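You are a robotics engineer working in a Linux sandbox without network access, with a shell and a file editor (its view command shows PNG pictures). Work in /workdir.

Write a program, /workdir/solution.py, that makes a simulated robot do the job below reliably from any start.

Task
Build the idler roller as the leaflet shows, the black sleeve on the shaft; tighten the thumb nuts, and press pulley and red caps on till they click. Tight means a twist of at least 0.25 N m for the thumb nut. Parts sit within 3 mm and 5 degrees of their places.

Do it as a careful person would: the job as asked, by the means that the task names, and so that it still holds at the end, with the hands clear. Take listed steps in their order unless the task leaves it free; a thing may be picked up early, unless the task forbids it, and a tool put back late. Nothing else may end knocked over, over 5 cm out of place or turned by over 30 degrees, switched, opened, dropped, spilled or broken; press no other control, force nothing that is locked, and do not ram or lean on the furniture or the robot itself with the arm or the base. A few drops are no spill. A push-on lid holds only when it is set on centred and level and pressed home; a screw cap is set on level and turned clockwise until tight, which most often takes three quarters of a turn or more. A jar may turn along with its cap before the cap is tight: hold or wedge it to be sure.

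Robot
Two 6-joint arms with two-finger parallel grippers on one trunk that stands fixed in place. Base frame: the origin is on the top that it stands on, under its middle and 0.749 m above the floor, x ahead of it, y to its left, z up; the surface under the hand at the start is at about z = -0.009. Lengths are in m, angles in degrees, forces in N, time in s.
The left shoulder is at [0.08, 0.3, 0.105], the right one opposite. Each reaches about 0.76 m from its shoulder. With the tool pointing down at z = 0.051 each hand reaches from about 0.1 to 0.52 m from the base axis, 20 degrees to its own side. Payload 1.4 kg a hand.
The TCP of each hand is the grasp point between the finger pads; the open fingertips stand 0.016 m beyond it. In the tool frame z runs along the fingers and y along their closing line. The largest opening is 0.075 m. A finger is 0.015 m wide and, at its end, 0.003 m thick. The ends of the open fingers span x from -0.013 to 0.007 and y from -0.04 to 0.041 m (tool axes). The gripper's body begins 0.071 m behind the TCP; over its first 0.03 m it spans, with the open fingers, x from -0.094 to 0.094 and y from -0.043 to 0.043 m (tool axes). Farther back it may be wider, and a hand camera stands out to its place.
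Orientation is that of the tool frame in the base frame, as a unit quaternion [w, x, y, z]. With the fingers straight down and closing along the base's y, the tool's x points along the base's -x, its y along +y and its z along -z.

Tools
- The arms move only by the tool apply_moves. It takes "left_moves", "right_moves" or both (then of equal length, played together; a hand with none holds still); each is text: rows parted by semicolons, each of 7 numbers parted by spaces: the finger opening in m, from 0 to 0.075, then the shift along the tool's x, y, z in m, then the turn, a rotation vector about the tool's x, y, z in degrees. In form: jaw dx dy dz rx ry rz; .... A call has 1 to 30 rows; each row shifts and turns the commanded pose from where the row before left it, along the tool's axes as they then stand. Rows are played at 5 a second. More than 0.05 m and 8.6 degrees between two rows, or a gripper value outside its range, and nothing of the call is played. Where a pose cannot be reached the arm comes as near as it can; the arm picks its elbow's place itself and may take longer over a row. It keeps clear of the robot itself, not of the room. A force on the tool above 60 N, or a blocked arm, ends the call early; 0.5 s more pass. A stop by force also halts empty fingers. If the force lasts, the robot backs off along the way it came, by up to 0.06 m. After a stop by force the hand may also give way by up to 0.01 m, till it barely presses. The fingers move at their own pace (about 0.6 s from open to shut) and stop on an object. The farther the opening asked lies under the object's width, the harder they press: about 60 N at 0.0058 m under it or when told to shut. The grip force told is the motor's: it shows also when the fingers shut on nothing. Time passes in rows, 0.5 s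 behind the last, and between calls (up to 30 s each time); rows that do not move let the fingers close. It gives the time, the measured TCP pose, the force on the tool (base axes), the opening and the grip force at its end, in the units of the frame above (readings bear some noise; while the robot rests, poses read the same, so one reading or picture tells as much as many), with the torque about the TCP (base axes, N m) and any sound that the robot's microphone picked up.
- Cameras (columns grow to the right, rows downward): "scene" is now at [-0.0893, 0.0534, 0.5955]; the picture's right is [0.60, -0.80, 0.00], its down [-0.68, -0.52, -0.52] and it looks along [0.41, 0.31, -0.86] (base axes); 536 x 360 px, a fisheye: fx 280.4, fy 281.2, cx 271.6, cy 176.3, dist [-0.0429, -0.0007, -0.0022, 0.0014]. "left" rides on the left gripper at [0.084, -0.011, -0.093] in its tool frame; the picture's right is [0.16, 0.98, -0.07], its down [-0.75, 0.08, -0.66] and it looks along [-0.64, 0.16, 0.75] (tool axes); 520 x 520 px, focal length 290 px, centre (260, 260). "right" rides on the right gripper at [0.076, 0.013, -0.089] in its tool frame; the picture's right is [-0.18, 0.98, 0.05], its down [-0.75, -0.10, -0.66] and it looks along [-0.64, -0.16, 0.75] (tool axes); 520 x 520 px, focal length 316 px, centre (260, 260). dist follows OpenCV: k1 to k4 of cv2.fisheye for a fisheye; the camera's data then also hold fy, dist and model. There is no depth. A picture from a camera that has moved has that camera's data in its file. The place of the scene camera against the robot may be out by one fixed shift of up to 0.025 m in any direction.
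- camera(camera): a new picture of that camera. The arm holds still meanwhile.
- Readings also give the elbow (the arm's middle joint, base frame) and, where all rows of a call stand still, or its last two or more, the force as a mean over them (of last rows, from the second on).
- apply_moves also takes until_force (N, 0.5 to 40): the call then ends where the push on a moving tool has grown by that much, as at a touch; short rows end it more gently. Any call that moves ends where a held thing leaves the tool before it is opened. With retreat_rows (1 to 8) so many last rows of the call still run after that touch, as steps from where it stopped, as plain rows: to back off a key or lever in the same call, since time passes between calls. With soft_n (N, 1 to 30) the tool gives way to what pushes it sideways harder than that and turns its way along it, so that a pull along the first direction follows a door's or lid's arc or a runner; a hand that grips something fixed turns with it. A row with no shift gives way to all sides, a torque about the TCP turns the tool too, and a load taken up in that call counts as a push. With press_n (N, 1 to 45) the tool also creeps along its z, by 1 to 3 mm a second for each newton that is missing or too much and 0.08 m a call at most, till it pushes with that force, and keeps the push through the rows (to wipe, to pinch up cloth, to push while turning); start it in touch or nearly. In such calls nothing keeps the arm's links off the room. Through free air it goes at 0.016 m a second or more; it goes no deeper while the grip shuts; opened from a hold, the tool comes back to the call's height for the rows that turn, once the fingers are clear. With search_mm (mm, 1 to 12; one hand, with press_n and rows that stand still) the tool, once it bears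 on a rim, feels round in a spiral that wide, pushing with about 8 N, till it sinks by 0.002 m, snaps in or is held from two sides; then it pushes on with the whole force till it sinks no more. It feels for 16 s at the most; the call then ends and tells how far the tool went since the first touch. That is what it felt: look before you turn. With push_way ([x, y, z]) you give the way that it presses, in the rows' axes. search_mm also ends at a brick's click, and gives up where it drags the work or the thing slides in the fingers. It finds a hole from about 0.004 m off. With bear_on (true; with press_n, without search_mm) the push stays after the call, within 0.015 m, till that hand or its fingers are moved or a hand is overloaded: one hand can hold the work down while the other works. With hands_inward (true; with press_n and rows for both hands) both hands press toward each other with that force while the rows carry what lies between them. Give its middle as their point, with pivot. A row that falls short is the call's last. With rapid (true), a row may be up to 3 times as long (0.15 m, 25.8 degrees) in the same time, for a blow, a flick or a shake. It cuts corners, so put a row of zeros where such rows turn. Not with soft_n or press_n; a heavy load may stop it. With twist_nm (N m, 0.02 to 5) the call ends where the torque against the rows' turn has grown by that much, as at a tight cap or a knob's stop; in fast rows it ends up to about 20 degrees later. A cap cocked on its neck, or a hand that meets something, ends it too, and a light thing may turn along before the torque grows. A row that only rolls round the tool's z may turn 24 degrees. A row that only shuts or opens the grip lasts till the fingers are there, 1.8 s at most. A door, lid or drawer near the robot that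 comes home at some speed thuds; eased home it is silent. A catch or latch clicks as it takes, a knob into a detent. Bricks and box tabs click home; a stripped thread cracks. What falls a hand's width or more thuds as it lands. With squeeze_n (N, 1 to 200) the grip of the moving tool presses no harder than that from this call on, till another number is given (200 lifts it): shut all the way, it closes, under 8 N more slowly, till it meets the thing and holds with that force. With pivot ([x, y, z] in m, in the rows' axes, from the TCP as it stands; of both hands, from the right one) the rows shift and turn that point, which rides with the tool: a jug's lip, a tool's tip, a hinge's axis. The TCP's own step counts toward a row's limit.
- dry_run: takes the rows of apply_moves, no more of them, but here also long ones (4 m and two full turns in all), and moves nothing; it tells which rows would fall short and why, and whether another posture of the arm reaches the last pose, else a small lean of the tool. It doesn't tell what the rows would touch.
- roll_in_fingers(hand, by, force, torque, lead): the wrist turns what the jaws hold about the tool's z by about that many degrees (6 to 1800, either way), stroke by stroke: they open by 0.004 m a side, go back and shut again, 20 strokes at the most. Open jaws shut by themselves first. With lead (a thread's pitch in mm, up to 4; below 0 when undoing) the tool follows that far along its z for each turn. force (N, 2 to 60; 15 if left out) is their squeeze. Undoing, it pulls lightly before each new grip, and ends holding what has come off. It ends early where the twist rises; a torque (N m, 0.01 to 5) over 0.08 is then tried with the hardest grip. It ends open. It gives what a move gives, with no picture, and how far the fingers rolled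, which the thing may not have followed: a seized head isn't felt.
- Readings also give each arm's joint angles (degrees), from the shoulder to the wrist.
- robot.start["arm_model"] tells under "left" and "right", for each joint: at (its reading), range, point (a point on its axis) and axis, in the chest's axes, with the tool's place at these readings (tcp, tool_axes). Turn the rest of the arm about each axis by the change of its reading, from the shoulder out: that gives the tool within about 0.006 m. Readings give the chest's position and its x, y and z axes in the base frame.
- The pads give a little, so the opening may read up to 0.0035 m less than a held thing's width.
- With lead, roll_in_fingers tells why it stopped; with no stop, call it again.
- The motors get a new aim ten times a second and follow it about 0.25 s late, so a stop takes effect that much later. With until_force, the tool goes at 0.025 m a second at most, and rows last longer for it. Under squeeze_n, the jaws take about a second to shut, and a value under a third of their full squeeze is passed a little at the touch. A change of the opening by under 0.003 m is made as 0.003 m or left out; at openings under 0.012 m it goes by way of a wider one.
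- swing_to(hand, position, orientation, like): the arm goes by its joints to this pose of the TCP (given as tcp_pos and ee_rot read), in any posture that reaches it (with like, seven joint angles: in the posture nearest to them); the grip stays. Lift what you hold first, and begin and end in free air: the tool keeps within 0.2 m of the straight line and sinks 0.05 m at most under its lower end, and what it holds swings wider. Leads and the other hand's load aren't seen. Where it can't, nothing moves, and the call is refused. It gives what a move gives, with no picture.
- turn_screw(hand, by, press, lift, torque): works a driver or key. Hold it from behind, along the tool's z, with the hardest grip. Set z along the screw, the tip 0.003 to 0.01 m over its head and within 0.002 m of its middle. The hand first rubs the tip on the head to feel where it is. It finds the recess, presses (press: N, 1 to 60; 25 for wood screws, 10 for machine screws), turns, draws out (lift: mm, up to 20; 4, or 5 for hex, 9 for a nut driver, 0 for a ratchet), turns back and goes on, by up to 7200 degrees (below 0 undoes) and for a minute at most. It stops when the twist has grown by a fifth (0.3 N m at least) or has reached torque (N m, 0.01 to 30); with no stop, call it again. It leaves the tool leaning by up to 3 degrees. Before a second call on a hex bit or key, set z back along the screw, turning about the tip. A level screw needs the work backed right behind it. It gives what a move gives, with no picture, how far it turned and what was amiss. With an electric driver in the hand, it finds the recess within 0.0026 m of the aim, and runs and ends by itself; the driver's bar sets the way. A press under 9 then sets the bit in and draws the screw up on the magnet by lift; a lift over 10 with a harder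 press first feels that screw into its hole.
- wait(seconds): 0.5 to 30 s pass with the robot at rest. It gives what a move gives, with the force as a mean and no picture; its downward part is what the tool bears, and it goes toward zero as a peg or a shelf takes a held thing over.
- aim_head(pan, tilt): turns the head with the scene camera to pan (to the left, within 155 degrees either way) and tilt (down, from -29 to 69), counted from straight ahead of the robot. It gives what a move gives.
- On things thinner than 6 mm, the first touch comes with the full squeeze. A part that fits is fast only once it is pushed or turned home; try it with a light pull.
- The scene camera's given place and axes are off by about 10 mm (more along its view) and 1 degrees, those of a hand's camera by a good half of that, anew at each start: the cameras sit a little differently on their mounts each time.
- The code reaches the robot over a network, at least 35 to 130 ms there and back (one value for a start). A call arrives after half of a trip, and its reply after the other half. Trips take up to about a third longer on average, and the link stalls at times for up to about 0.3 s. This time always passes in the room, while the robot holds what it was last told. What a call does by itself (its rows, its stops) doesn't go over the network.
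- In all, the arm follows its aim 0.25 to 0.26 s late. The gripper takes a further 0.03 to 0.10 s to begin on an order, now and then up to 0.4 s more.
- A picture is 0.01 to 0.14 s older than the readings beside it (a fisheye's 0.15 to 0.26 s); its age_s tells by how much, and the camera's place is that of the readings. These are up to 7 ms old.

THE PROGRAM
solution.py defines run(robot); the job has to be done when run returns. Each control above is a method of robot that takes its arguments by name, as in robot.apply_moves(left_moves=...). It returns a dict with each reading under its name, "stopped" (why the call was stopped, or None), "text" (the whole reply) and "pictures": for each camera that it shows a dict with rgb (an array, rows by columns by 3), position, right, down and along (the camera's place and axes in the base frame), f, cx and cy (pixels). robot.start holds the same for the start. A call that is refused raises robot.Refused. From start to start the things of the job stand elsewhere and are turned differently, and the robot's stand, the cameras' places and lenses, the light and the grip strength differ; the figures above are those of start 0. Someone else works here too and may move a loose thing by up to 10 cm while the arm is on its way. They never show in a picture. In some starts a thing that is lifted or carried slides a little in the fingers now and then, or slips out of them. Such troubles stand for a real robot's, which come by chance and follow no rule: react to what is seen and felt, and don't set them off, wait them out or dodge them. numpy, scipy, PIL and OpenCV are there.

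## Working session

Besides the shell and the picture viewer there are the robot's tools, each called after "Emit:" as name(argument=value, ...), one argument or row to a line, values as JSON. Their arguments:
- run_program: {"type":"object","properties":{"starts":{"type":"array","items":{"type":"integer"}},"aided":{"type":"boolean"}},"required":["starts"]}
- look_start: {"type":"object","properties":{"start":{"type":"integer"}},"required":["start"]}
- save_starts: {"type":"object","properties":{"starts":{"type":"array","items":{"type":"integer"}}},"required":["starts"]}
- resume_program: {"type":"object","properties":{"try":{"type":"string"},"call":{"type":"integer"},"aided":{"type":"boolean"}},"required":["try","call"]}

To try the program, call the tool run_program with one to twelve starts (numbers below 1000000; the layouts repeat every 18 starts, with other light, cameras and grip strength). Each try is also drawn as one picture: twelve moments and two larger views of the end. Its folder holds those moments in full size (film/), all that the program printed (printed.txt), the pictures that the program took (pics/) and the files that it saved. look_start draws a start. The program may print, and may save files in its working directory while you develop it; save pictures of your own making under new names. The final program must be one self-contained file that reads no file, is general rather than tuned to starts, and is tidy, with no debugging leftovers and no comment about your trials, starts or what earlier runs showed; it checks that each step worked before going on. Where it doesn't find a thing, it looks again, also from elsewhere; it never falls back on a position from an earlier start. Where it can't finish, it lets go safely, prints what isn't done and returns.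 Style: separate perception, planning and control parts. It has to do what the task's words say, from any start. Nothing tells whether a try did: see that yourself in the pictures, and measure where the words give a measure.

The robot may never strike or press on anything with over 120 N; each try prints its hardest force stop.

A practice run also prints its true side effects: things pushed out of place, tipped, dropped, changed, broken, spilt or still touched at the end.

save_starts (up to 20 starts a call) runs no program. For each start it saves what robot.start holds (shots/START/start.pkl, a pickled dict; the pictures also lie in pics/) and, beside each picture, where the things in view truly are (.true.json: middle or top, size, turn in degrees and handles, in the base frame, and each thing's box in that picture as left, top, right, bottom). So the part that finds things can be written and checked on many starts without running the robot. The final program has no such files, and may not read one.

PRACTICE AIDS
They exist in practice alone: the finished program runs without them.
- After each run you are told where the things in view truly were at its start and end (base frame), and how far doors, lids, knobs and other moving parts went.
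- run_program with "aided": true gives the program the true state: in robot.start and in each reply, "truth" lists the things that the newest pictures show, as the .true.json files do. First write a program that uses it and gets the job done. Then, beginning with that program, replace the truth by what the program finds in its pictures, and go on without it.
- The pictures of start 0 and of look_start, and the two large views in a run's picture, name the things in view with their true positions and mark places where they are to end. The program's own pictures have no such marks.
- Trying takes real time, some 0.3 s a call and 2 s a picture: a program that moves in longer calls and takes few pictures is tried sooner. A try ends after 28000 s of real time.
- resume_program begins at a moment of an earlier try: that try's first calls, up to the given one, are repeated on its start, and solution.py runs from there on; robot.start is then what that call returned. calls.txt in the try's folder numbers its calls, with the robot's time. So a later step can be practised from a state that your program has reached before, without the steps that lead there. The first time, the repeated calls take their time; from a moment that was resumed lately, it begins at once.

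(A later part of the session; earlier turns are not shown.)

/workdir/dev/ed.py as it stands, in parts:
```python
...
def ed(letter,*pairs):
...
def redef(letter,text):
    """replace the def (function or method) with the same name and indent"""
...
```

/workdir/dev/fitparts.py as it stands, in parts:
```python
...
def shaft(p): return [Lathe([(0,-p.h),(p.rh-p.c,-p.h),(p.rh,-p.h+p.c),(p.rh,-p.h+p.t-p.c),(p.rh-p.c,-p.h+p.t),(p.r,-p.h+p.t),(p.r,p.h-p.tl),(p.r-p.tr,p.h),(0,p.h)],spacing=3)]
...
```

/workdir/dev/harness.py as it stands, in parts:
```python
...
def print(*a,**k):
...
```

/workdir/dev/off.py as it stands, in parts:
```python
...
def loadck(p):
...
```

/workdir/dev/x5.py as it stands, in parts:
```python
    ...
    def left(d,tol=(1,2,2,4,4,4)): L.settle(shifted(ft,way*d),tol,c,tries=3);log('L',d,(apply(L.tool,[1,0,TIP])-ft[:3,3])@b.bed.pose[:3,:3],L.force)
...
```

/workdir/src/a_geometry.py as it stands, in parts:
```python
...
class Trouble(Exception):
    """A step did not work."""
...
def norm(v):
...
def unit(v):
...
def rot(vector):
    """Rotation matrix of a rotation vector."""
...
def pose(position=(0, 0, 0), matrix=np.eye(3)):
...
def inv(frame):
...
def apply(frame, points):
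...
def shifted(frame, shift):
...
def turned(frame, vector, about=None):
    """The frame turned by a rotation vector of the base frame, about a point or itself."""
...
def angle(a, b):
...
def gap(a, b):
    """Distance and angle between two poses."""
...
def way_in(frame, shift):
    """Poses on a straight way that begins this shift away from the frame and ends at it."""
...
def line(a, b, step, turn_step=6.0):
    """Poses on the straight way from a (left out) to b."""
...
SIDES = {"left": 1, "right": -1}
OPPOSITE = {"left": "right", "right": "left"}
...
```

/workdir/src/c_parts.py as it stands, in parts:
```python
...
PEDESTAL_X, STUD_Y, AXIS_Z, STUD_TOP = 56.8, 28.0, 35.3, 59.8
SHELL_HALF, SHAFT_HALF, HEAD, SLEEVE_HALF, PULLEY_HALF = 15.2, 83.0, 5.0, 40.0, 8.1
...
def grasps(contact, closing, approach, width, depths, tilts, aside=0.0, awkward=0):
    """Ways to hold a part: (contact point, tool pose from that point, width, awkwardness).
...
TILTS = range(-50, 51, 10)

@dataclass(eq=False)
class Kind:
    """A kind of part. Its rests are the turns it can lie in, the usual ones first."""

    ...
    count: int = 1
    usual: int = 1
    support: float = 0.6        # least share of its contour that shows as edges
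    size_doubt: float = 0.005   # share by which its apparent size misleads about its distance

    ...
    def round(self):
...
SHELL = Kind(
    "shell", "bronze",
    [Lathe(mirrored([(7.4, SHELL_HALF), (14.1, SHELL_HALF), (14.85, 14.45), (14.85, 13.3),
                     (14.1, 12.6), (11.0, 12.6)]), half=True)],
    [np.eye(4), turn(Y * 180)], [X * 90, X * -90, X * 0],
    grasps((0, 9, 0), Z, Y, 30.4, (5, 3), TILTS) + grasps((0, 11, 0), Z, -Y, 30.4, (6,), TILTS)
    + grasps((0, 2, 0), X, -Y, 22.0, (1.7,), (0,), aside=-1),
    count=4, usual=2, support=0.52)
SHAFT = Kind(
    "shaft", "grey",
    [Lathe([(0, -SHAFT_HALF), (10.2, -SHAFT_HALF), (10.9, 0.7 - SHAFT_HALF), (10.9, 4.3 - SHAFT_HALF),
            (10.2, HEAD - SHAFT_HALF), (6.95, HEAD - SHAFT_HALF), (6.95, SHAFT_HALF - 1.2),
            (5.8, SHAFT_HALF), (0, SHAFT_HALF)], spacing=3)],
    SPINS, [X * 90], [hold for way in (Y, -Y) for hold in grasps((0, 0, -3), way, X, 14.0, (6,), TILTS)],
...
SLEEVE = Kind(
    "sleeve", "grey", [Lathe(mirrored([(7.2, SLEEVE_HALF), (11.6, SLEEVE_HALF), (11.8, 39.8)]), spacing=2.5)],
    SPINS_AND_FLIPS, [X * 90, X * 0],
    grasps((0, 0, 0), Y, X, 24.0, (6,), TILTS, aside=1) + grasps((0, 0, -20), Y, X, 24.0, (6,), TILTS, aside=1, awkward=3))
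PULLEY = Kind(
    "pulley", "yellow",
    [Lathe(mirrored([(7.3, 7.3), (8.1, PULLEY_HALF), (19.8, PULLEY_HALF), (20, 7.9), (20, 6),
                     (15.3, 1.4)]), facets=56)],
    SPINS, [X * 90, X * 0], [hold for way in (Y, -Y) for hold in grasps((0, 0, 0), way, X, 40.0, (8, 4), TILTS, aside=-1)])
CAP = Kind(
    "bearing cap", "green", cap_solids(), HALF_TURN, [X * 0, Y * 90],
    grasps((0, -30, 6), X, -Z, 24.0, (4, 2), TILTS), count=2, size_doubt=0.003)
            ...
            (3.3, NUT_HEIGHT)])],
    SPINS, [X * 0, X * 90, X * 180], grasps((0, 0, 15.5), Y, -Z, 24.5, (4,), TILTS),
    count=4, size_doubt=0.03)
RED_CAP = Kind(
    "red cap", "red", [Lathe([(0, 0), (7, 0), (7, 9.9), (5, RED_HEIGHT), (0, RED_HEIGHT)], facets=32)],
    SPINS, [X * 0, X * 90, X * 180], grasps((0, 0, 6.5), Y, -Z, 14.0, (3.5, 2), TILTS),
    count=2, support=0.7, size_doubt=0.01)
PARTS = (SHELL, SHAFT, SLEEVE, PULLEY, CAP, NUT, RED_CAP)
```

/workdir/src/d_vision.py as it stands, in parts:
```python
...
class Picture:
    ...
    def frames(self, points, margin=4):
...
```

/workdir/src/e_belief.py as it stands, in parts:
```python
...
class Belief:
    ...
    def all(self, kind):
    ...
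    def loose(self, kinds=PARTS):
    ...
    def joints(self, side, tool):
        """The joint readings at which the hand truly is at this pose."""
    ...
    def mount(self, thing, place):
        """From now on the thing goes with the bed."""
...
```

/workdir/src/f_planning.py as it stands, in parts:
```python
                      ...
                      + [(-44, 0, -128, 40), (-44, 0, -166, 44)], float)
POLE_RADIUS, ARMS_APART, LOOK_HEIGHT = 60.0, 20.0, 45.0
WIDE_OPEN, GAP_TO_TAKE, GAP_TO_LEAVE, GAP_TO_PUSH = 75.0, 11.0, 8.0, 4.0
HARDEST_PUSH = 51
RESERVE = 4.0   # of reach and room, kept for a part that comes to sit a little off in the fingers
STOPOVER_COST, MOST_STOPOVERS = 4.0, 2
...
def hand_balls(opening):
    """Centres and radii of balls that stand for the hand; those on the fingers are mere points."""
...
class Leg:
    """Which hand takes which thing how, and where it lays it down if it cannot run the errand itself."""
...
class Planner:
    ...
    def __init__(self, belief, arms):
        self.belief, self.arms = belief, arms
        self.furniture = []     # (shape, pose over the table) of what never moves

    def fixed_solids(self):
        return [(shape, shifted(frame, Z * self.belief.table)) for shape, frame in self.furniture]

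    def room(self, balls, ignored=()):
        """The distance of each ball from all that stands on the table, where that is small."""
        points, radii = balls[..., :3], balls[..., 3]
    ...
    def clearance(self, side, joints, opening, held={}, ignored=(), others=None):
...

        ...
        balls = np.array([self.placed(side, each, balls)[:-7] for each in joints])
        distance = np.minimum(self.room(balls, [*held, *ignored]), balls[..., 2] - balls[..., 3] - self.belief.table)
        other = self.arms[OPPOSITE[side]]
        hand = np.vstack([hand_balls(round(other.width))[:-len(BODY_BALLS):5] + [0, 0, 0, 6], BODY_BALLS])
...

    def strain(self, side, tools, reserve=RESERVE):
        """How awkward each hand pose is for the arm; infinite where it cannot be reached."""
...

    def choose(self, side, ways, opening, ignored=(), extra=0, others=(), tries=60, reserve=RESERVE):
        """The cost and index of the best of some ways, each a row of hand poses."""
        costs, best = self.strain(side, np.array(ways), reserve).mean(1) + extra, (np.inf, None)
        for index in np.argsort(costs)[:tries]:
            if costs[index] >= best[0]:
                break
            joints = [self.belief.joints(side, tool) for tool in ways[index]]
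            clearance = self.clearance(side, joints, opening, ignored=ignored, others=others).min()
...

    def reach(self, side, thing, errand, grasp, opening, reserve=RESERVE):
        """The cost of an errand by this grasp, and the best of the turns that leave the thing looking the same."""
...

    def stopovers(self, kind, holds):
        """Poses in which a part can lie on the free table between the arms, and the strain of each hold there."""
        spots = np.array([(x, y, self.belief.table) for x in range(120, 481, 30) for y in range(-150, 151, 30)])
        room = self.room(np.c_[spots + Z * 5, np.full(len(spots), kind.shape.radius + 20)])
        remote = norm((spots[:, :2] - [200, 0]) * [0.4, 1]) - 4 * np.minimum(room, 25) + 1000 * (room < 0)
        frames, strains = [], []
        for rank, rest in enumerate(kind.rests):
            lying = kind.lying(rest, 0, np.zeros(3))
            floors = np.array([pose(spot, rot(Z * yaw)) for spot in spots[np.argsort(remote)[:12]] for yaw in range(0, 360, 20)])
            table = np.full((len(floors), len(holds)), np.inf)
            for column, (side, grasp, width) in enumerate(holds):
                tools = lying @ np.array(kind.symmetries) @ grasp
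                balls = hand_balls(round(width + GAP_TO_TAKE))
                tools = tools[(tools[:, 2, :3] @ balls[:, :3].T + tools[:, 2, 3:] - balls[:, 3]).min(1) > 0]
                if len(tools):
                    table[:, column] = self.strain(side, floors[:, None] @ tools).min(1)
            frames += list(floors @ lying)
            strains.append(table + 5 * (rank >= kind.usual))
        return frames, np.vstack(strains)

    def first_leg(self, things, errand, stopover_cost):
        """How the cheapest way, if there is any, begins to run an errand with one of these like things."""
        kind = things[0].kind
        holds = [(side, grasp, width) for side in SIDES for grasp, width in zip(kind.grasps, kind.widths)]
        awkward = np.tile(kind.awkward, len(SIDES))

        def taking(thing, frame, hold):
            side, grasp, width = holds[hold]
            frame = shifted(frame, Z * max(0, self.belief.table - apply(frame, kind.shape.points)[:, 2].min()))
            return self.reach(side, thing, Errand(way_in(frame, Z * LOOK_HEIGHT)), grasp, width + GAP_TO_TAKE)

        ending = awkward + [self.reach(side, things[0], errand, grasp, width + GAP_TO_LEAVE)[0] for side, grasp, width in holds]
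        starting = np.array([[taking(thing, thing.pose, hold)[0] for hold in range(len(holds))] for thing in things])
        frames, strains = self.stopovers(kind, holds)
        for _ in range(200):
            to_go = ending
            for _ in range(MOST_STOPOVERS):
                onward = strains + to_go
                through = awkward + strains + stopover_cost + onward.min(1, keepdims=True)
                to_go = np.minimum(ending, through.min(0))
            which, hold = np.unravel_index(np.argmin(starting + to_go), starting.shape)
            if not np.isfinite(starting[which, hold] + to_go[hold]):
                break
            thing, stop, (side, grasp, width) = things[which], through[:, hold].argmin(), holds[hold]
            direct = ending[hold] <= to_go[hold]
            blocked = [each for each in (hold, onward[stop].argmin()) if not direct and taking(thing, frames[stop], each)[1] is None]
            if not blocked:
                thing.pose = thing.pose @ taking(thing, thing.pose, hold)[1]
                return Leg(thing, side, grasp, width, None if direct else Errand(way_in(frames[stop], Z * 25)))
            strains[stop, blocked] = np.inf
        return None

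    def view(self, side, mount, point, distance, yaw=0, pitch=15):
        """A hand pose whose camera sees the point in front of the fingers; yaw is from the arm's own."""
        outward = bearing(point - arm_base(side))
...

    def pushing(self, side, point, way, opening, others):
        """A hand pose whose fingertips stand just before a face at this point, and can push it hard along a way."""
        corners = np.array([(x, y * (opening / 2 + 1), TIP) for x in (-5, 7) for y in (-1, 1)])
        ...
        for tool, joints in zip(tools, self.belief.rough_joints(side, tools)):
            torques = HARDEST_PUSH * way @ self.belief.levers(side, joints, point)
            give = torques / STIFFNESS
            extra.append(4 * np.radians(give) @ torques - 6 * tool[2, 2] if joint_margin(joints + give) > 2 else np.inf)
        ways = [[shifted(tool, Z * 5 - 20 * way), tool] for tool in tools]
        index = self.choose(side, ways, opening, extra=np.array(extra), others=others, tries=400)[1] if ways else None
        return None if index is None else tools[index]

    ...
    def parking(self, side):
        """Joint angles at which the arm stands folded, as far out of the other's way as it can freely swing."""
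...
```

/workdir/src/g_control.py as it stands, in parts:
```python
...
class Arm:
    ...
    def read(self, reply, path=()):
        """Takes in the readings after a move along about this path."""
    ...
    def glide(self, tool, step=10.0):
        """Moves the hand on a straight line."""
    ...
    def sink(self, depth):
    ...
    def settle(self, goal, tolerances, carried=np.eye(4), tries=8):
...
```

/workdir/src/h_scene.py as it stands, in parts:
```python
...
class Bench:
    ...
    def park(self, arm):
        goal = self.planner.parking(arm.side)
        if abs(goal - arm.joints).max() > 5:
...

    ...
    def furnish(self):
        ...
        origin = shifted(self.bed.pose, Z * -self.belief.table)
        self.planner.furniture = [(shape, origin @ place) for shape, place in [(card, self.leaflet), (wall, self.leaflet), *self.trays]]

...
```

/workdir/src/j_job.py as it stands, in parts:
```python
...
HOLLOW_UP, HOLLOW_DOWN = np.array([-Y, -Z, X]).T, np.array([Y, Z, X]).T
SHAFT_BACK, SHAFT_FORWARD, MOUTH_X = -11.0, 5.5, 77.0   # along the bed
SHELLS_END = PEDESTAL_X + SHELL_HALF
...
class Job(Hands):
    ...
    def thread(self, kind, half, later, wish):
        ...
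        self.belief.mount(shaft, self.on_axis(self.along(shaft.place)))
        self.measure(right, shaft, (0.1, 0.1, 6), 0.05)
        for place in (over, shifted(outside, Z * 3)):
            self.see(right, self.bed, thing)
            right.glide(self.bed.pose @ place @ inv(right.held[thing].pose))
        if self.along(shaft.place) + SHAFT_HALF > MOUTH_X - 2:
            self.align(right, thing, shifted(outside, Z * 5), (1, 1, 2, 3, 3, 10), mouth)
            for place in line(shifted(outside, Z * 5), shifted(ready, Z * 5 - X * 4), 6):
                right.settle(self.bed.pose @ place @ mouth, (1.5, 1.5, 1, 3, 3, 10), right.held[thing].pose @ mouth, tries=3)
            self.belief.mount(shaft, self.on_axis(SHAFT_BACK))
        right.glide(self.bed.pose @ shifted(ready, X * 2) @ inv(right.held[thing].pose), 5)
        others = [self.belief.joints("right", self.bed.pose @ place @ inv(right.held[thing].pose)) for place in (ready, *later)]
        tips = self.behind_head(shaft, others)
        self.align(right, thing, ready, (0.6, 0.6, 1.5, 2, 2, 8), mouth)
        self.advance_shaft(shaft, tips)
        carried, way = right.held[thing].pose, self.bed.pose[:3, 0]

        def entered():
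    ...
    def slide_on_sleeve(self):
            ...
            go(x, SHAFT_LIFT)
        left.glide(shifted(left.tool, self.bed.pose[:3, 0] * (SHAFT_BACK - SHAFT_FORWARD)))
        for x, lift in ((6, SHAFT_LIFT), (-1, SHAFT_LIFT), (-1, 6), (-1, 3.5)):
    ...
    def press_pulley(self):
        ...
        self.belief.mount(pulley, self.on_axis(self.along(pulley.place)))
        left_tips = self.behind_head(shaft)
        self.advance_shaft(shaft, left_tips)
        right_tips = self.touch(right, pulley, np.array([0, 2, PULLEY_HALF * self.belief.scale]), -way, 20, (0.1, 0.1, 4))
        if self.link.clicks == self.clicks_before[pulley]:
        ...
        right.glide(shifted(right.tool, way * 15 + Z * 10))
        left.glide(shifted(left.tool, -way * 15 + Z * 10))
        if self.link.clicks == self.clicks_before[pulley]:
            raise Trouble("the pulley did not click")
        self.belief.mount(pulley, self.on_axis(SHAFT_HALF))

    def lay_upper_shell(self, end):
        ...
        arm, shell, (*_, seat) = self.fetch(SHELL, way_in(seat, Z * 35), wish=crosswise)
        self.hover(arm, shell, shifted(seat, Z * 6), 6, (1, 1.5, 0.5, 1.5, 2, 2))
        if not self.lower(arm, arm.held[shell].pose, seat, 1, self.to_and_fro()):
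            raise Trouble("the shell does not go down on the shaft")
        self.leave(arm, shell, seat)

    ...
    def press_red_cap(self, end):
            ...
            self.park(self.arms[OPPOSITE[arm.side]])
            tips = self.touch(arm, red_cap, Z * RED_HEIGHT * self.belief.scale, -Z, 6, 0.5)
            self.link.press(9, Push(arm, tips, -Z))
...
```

View /workdir/v/a.png

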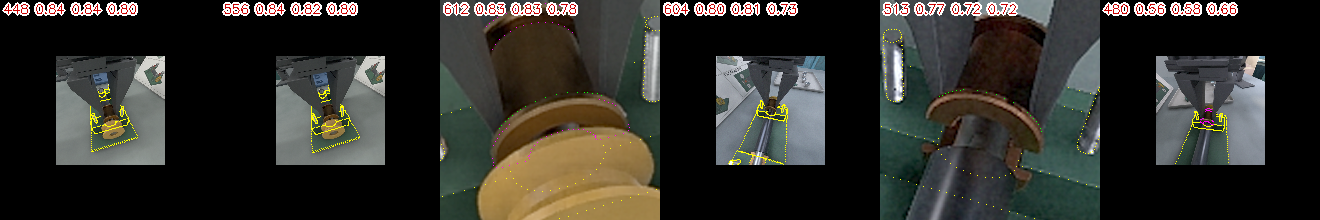

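```bash
cd /workdir && cat > /tmp/e3.py <<'E'
exec(open('/workdir/dev/ed.py').read())
# ---- parts
ed('c','''    usual: int = 1
''','''    usual: int = 1
    leans: tuple = (15, 15, 15)     # by how much it may lean as it is let go, and still settle in each rest
''','''    support: float = 0.6        # least''','''    support: float = 0.6            # least''','''    size_doubt: float = 0.005   # share''','''    size_doubt: float = 0.005       # share''',
'''    + grasps((0, 2, 0), X, -Y, 22.0, (1.7,), (0,), aside=-1),
    count=4, usual=2, support=0.52)''','''    + grasps((0, 2, 0), X, -Y, 22.0, (1.7,), (0,), aside=-1)
    + [hold for x in (-11, 11) for hold in grasps((x, 2.5, 0), Z, Y, 30.4, (2.5,), (-20, 0, 20), aside=1, awkward=6)]
    + [hold for y in (-1, 1) for way in (X, -X)
       for hold in grasps((0, 2, 14), way, unit([0, y, -1]), 29.5, (3,), (-5, 5), awkward=8)],
    count=4, usual=2, leans=(40, 105, 12), support=0.52)''',
'''grasps((0, 0, 15.5), Y, -Z, 24.5, (4,), TILTS),
    count=4''','''
    grasps((0, 0, 15.5), Y, -Z, 24.5, (4,), TILTS) + grasps((0, 0, 13), Y, Z, 24.5, (2,), (-40, 40)),
    count=4'''.replace('\n','',0),
'''grasps((0, 0, 6.5), Y, -Z, 14.0, (3.5, 2), TILTS),
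    count=2''','''
    grasps((0, 0, 6.5), Y, -Z, 14.0, (3.5, 2), TILTS) + grasps((0, 0, 5), Y, Z, 14.0, (2,), (-40, 40)),
    count=2''')
p='/workdir/src/c_parts.py';s=open(p).read().replace('], \n','],\n');open(p,'w').write(s)
# ---- planning
ed('f','''        self.furniture = []     # (shape, pose over the table) of what never moves
''','''        self.furniture = []     # (shape, pose over the table) of what never moves
        self.parkings = {}

    def furnish(self, furniture):
        self.furniture = furniture
        self.parkings = {side: self.parking(side) for side in SIDES}
''','''extra=0, others=(), tries=60, reserve=RESERVE):
        """The cost and index of the best of some ways, each a row of hand poses."""
''','''extra=0, others=(), tries=60, reserve=RESERVE):
        """The cost and index of the best of some ways, each a row of hand poses.

        The other arm counts at each of the joint angles in others, or else as parked.
        """
        others = others or [self.parkings[OPPOSITE[side]]]
''','POLE_RADIUS, ARMS_APART, LOOK_HEIGHT = 60.0, 20.0, 45.0','POLE_RADIUS, ARMS_APART, BODY_MARGIN, LOOK_HEIGHT = 60.0, 20.0, 6.0, 45.0',
'''        distance = np.minimum(self.room(balls, [*held, *ignored]), balls[..., 2] - balls[..., 3] - self.belief.table)
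''','''        distance = np.minimum(self.room(balls, [*held, *ignored]) - BODY_MARGIN * (balls[..., 3] > 0),
                              balls[..., 2] - balls[..., 3] - self.belief.table)
''','HARDEST_PUSH = 51\n','LIGHT_PUSH, HARDEST_PUSH = 10, 51\nEASY_TILT = 33.0  # of a hand that is down at the table\n')
redef('f','''
    def stopovers(self, kind, holds):
        """Where a part can lie on the free table between the arms.

        Returns the poses, the strain of taking it from there by each hold, and for each
        hold the pose in which to let it go and the strain of that.
        """
        def least_strain(side, frames, grasp, width):
            balls, tools = hand_balls(round(width + GAP_TO_TAKE)), frames @ grasp
            clear = (tools[:, 2, :3] @ balls[:, :3].T + tools[:, 2, 3:] - balls[:, 3]).min(1) > 0
            strains = np.full((len(floors), len(frames)), np.inf)
            strains[:, clear] = self.strain(side, floors[:, None] @ tools[clear])
            return floors @ frames[strains.argmin(1)], strains.min(1) + 5 * (rank >= kind.usual)

        spots = np.array([(x, y, self.belief.table) for x in range(120, 481, 30) for y in range(-150, 151, 30)])
        room = self.room(np.c_[spots + Z * 5, np.full(len(spots), kind.shape.radius + 20)])
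        remote = norm((spots[:, :2] - [200, 0]) * [0.4, 1]) - 4 * np.minimum(room, 25) + 1000 * (room < 0)
        floors = np.array([pose(spot, rot(Z * yaw)) for spot in spots[np.argsort(remote)[:12]] for yaw in range(0, 360, 20)])
        rows = []
        for rank, (rest, lean) in enumerate(zip(kind.rests, kind.leans)):
            lying = kind.lying(rest, 0, np.zeros(3)) @ np.array(kind.symmetries)
            _, taking = zip(*(least_strain(side, lying, grasp, width) for side, grasp, width in holds))
            leaning, leaving = zip(*(least_strain(side, eased(kind, lying, grasp, lean), grasp, width) for side, grasp, width in holds))
            rows.append((floors @ lying[0], *(np.stack(columns, 1) for columns in (taking, leaning, leaving))))
        return [np.concatenate(column) for column in zip(*rows)]
''')
ed('f','''@dataclass
class Errand:''','''def eased(kind, frames, grasp, lean):
    """A part's resting poses, each leaning by up to so much where that lets the hand stand more upright."""
    result = []
    for frame in frames:
        along = (frame @ grasp)[:3, 2]
        frame = turned(frame, unit(np.cross(along, -Z)) * np.clip(angle(along, -Z) - EASY_TILT, 0, lean), apply(frame, kind.shape.middle))
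        result.append(shifted(frame, -Z * (frame[2, 3] + (kind.shape.points @ frame[2, :3]).min())))
    return np.array(result)


@dataclass
class Errand:''')
redef('f','''
    def first_leg(self, things, errand, stopover_cost):
        """How the cheapest way, if there is any, begins to run an errand with one of these like things."""
        kind = things[0].kind
        holds = [(side, grasp, width) for side in SIDES for grasp, width in zip(kind.grasps, kind.widths)]
        awkward = np.tile(kind.awkward, len(SIDES))

        def holding(thing, frame, hold):
            side, grasp, width = holds[hold]
            frame = shifted(frame, Z * max(0, self.belief.table - apply(frame, kind.shape.points)[:, 2].min()))
            return self.reach(side, thing, Errand(way_in(frame, Z * LOOK_HEIGHT)), grasp, width + GAP_TO_TAKE)

        ending = awkward + [self.reach(side, things[0], errand, grasp, width + GAP_TO_LEAVE)[0] for side, grasp, width in holds]
        starting = np.array([[holding(thing, thing.pose, hold)[0] for hold in range(len(holds))] for thing in things])
        lying, taking, leaning, leaving = self.stopovers(kind, holds)
        for _ in range(300):
            to_go = ending
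            for _ in range(MOST_STOPOVERS):
                onward = taking + to_go
                through = awkward + leaving + stopover_cost + onward.min(1, keepdims=True)
                to_go = np.minimum(ending, through.min(0))
            which, hold = np.unravel_index(np.argmin(starting + to_go), starting.shape)
            if not np.isfinite(starting[which, hold] + to_go[hold]):
                break
            thing, stop, direct = things[which], through[:, hold].argmin(), ending[hold] <= to_go[hold]
            if not direct and holding(thing, leaning[stop, hold], hold)[1] is None:
                leaving[stop, hold] = np.inf
            elif not direct and holding(thing, lying[stop], onward[stop].argmin())[1] is None:
                taking[stop, onward[stop].argmin()] = np.inf
            else:
                thing.pose = thing.pose @ holding(thing, thing.pose, hold)[1]
                return Leg(thing, *holds[hold], None if direct else Errand(way_in(leaning[stop, hold], Z * 25)))
        return None
''')
ed('f','''    def pushing(self, side, point, way, opening, others):
        """A hand pose whose fingertips stand just before a face at this point, and can push it hard along a way."""''',
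'''    def pushing(self, side, point, way, force, opening, others, run_up):
        """A hand pose whose fingertips come to stand just before a face at this point, and can push it along a way."""''',
'torques = HARDEST_PUSH * way','torques = force * way',
'ways = [[shifted(tool, Z * 5 - 20 * way), tool] for tool in tools]','ways = [[shifted(tool, Z * 5 - (20 + run_up) * way), shifted(tool, -(8 + run_up) * way), tool] for tool in tools]',
'tries=400)','tries=1000)')
ed('h','''        self.planner.furniture = [(shape, origin @ place) for shape, place in [(card, self.leaflet), (wall, self.leaflet), *self.trays]]''',
'''        self.planner.furnish([(shape, origin @ place) for shape, place in [(card, self.leaflet), (wall, self.leaflet), *self.trays]])''',
'goal = self.planner.parking(arm.side)','goal = self.planner.parkings[arm.side]')
redef('i','''
    def touch(self, arm, thing, point, way, force, opening, doubt, short=2, others=(), final=None):
        """Puts the fingertips a little short of a point of a built-in thing; returns their pose in the tool frame.

        The hand stands so that it can push the thing to a final place, with the other arm as it is or at others.
        """
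        place, others = thing.place, [self.arms[OPPOSITE[arm.side]].joints, *others]
        self.belief.mount(thing, place if final is None else final)
        face, run_up = pose(apply(thing.pose, point), self.bed.pose[:3, :3]), gap(place, thing.place)[0]
        tool = self.planner.pushing(arm.side, face[:3, 3], way, force, opening, others, run_up)
        tips, face = None if tool is None else inv(tool) @ shifted(face, -way * GAP_TO_PUSH), inv(thing.pose) @ face
        self.belief.mount(thing, place)
        if tips is None:
            raise Trouble(f"the {arm.side} hand cannot get at the {thing.kind.name}")
        self.travel(arm, shifted(thing.pose @ face, Z * 5 - way * 24) @ inv(tips), opening, alone=False)
        for distance in (short + 10, short + 2):
            self.measure(arm, thing, doubt, 0.05)
            arm.glide(shifted(thing.pose @ face, -way * distance) @ inv(tips))
        if not self.measure(arm, thing, np.minimum(doubt, 2), 0.05):
            raise Trouble(f"the {thing.kind.name} is not seen at its place")
        arm.settle(shifted(thing.pose @ face, -way * short), (1.3, 1.2, 1.2, 2, 2, 2), tips, tries=6)
        if gap(arm.tool @ tips, shifted(thing.pose @ face, -way * short))[0] > 5:
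            raise Trouble(f"something is in the {arm.side} hand's way")
        return tips
''')
ed('j','SHAFT_BACK, SHAFT_FORWARD, MOUTH_X = -11.0,','SHAFT_BACK, SHAFT_FORWARD, MOUTH_X = -16.0,')
redef('j','''
    def behind_head(self, shaft, force, others=()):
        """Puts the left fingertips behind the shaft's head; returns their pose in the tool frame."""
        return self.touch(self.arms["left"], shaft, Z * -SHAFT_HALF * self.belief.scale, self.bed.pose[:3, 0], force,
                          opening=0, doubt=(0.1, 0.1, 7), short=8, others=others, final=self.on_axis(SHAFT_FORWARD))
''')
ed('j','''        self.measure(right, shaft, (0.1, 0.1, 6), 0.05)
        for place in (over, shifted(outside, Z * 3)):
            self.see(right, self.bed, thing)
            right.glide(self.bed.pose @ place @ inv(right.held[thing].pose))
        if self.along(shaft.place) + SHAFT_HALF > MOUTH_X - 2:
            self.align(right, thing, shifted(outside, Z * 5), (1, 1, 2, 3, 3, 10), mouth)
            for place in line(shifted(outside, Z * 5), shifted(ready, Z * 5 - X * 4), 6):
                right.settle(self.bed.pose @ place @ mouth, (1.5, 1.5, 1, 3, 3, 10), right.held[thing].pose @ mouth, tries=3)
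            self.belief.mount(shaft, self.on_axis(SHAFT_BACK))
        right.glide(self.bed.pose @ shifted(ready, X * 2) @ inv(right.held[thing].pose), 5)
        others = [self.belief.joints("right", self.bed.pose @ place @ inv(right.held[thing].pose)) for place in (ready, *later)]
        tips = self.behind_head(shaft, others)
        self.align(right, thing, ready, (0.6, 0.6, 1.5, 2, 2, 8), mouth)
        self.advance_shaft(shaft, tips)
        carried, way = right.held[thing].pose, self.bed.pose[:3, 0]
''','''        for place in (over, shifted(outside, Z * 3)):
            self.see(right, self.bed, thing)
            right.glide(self.bed.pose @ place @ inv(right.held[thing].pose))
        others = [self.belief.joints("right", self.bed.pose @ place @ inv(right.held[thing].pose)) for place in (ready, *later)]
        tips = self.behind_head(shaft, LIGHT_PUSH, others)
        jutting = max(0, self.along(shaft.place) + SHAFT_HALF + 5 - MOUTH_X)
        right.glide(self.bed.pose @ shifted(ready, X * (jutting + 2)) @ inv(right.held[thing].pose), 5)
        self.align(right, thing, shifted(ready, X * jutting), (0.6, 0.6, 1.5, 2, 2, 8), mouth)
        self.advance_shaft(shaft, tips)
        carried, way = right.held[thing].pose, self.bed.pose[:3, 0]
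        for short in np.arange(0, jutting - 2, 6)[::-1]:
            if not right.settle(self.bed.pose @ shifted(ready, X * short) @ mouth, (1, 1, 2.5, 3, 3, 10), carried @ mouth, tries=3):
                break
''','left_tips = self.behind_head(shaft)','left_tips = self.behind_head(shaft, HARDEST_PUSH)',
'''self.touch(right, pulley, np.array([0, 2, PULLEY_HALF * self.belief.scale]), -way, 20, (0.1, 0.1, 4))''',
'''self.touch(right, pulley, (0, 2, PULLEY_HALF * self.belief.scale), -way, HARDEST_PUSH,
                                opening=20, doubt=(0.1, 0.1, 4))''',
'-Z, 6, 0.5)','-Z, HARDEST_PUSH, opening=6, doubt=0.5)',
'''        left.glide(shifted(left.tool, -way * 15 + Z * 10))
        if self''','''        left.glide(shifted(left.tool, -way * 15 + Z * 10))
        for arm in (left, right):
            self.lift(arm, 40)
        if self''',
'''(SHAFT_BACK - SHAFT_FORWARD)))''','''(SHAFT_BACK + 3 - SHAFT_FORWARD)))''',
'''        self.hover(arm, shell, shifted(seat, Z * 6), 6, (1, 1.5, 0.5, 1.5, 2, 2))
        if not self.lower(arm, arm.held[shell].pose, seat, 1, self.to_and_fro()):
            raise Trouble("the shell does not go down on the shaft")
''','''        for offset in (0.8, 2.2, -0.4, -1.6):
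            self.hover(arm, shell, shifted(seat, X * offset + Z * 5), 5, (1, 1.5, 0.5, 1.5, 2, 2))
            if self.lower(arm, arm.held[shell].pose, shifted(seat, Z), 1.5, []):
                break
            arm.sink(-7)
        else:
            raise Trouble("the shell does not go down on the shaft")
        arm.settle(self.bed.pose @ shifted(seat, Z * 1.5), (2, 2, 0.7, 3, 3, 4), arm.held[shell].pose, tries=3)
''')
E
python /tmp/e3.py && cat > /tmp/t11.py <<'E'
exec(open('/workdir/dev/off.py').read())
import glob
def ck(s,i):
    f=sorted(glob.glob('/workdir/runs/049_start%d/ck*'%s));return loadck(f[min(i,len(f)-1)][14:])
def desc(l): return l and (l.side[0],[i for i,g in enumerate(l.thing.kind.grasps) if np.allclose(g,l.grasp)][0],l.stopover and l.stopover.stations[-1][:3,3].round().tolist())
b=ck(10,1);t0=time.time();print('10',desc(b.planner.first_leg(b.belief.loose([SHELL]),Errand([b.bed.pose@p for p in way_in(b.place(-PEDESTAL_X,0,AXIS_Z,HOLLOW_UP),Z*30)]),4)),time.time()-t0)
b=ck(16,9);print('16',desc(b.planner.first_leg(b.belief.loose([CAP]),Errand([b.bed.pose@p for p in way_in(b.place(-PEDESTAL_X,0,AXIS_Z),Z*45)]),4)))
for s in (1,2,3,4,6,9,12,14,16,17):
    b=ck(s,3);P=b.planner;sh=b.belief.all(SHAFT)[0];b.belief.mount(sh,b.on_axis(SHAFT_FORWARD));sl=b.belief.all(SLEEVE)[0];b.belief.things.remove(sl)
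    pl=[b.on_axis(135),b.on_axis(115,10),b.on_axis(56,10),b.on_axis(0,10),b.on_axis(0)];E=Errand([b.bed.pose@p for p in pl],('right',),lambda t:b.camera_outward(t)+10*(t[:,:3,2]@b.bed.pose[:3,0])**2)
    C=[P.reach('right',sl,E,g,30) for g in SLEEVE.grasps];k=int(np.argmin([c[0] for c in C]+SLEEVE.awkward))
    others=[b.belief.joints('right',p@C[k][1]@SLEEVE.grasps[k]) for p in E.stations];t0=time.time();out=[]
    for F,o in ((LIGHT_PUSH,others),(HARDEST_PUSH,others[:1])):
        T=P.pushing('left',apply(sh.pose,Z*-SHAFT_HALF*b.belief.scale),b.bed.pose[:3,0],F,0,o,22 if F<20 else 3);out.append(None if T is None else (inv(b.bed.pose)@T)[:3,2].round(2))
        b.belief.things=[t for t in b.belief.things if t.kind is not PULLEY]
    print(s,k,*out,round(time.time()-t0,1))
E
python /tmp/t11.py
```

```text
10 ('l', 39, None) 0.7360069751739502
16 ('r', 11, [210.0, 120.0, -4.0])Traceback (most recent call last):
  File "/tmp/t11.py", line 12, in <module>
    others=[b.belief.joints('right',p@C[k][1]@SLEEVE.grasps[k]) for p in E.stations];t0=time.time();out=[]
                                    ~^~~~~~~~
ValueError: matmul: Input operand 1 does not have enough dimensions (has 0, gufunc core with signature (n?,k),(k,m?)->(n?,m?) requires 1)
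```

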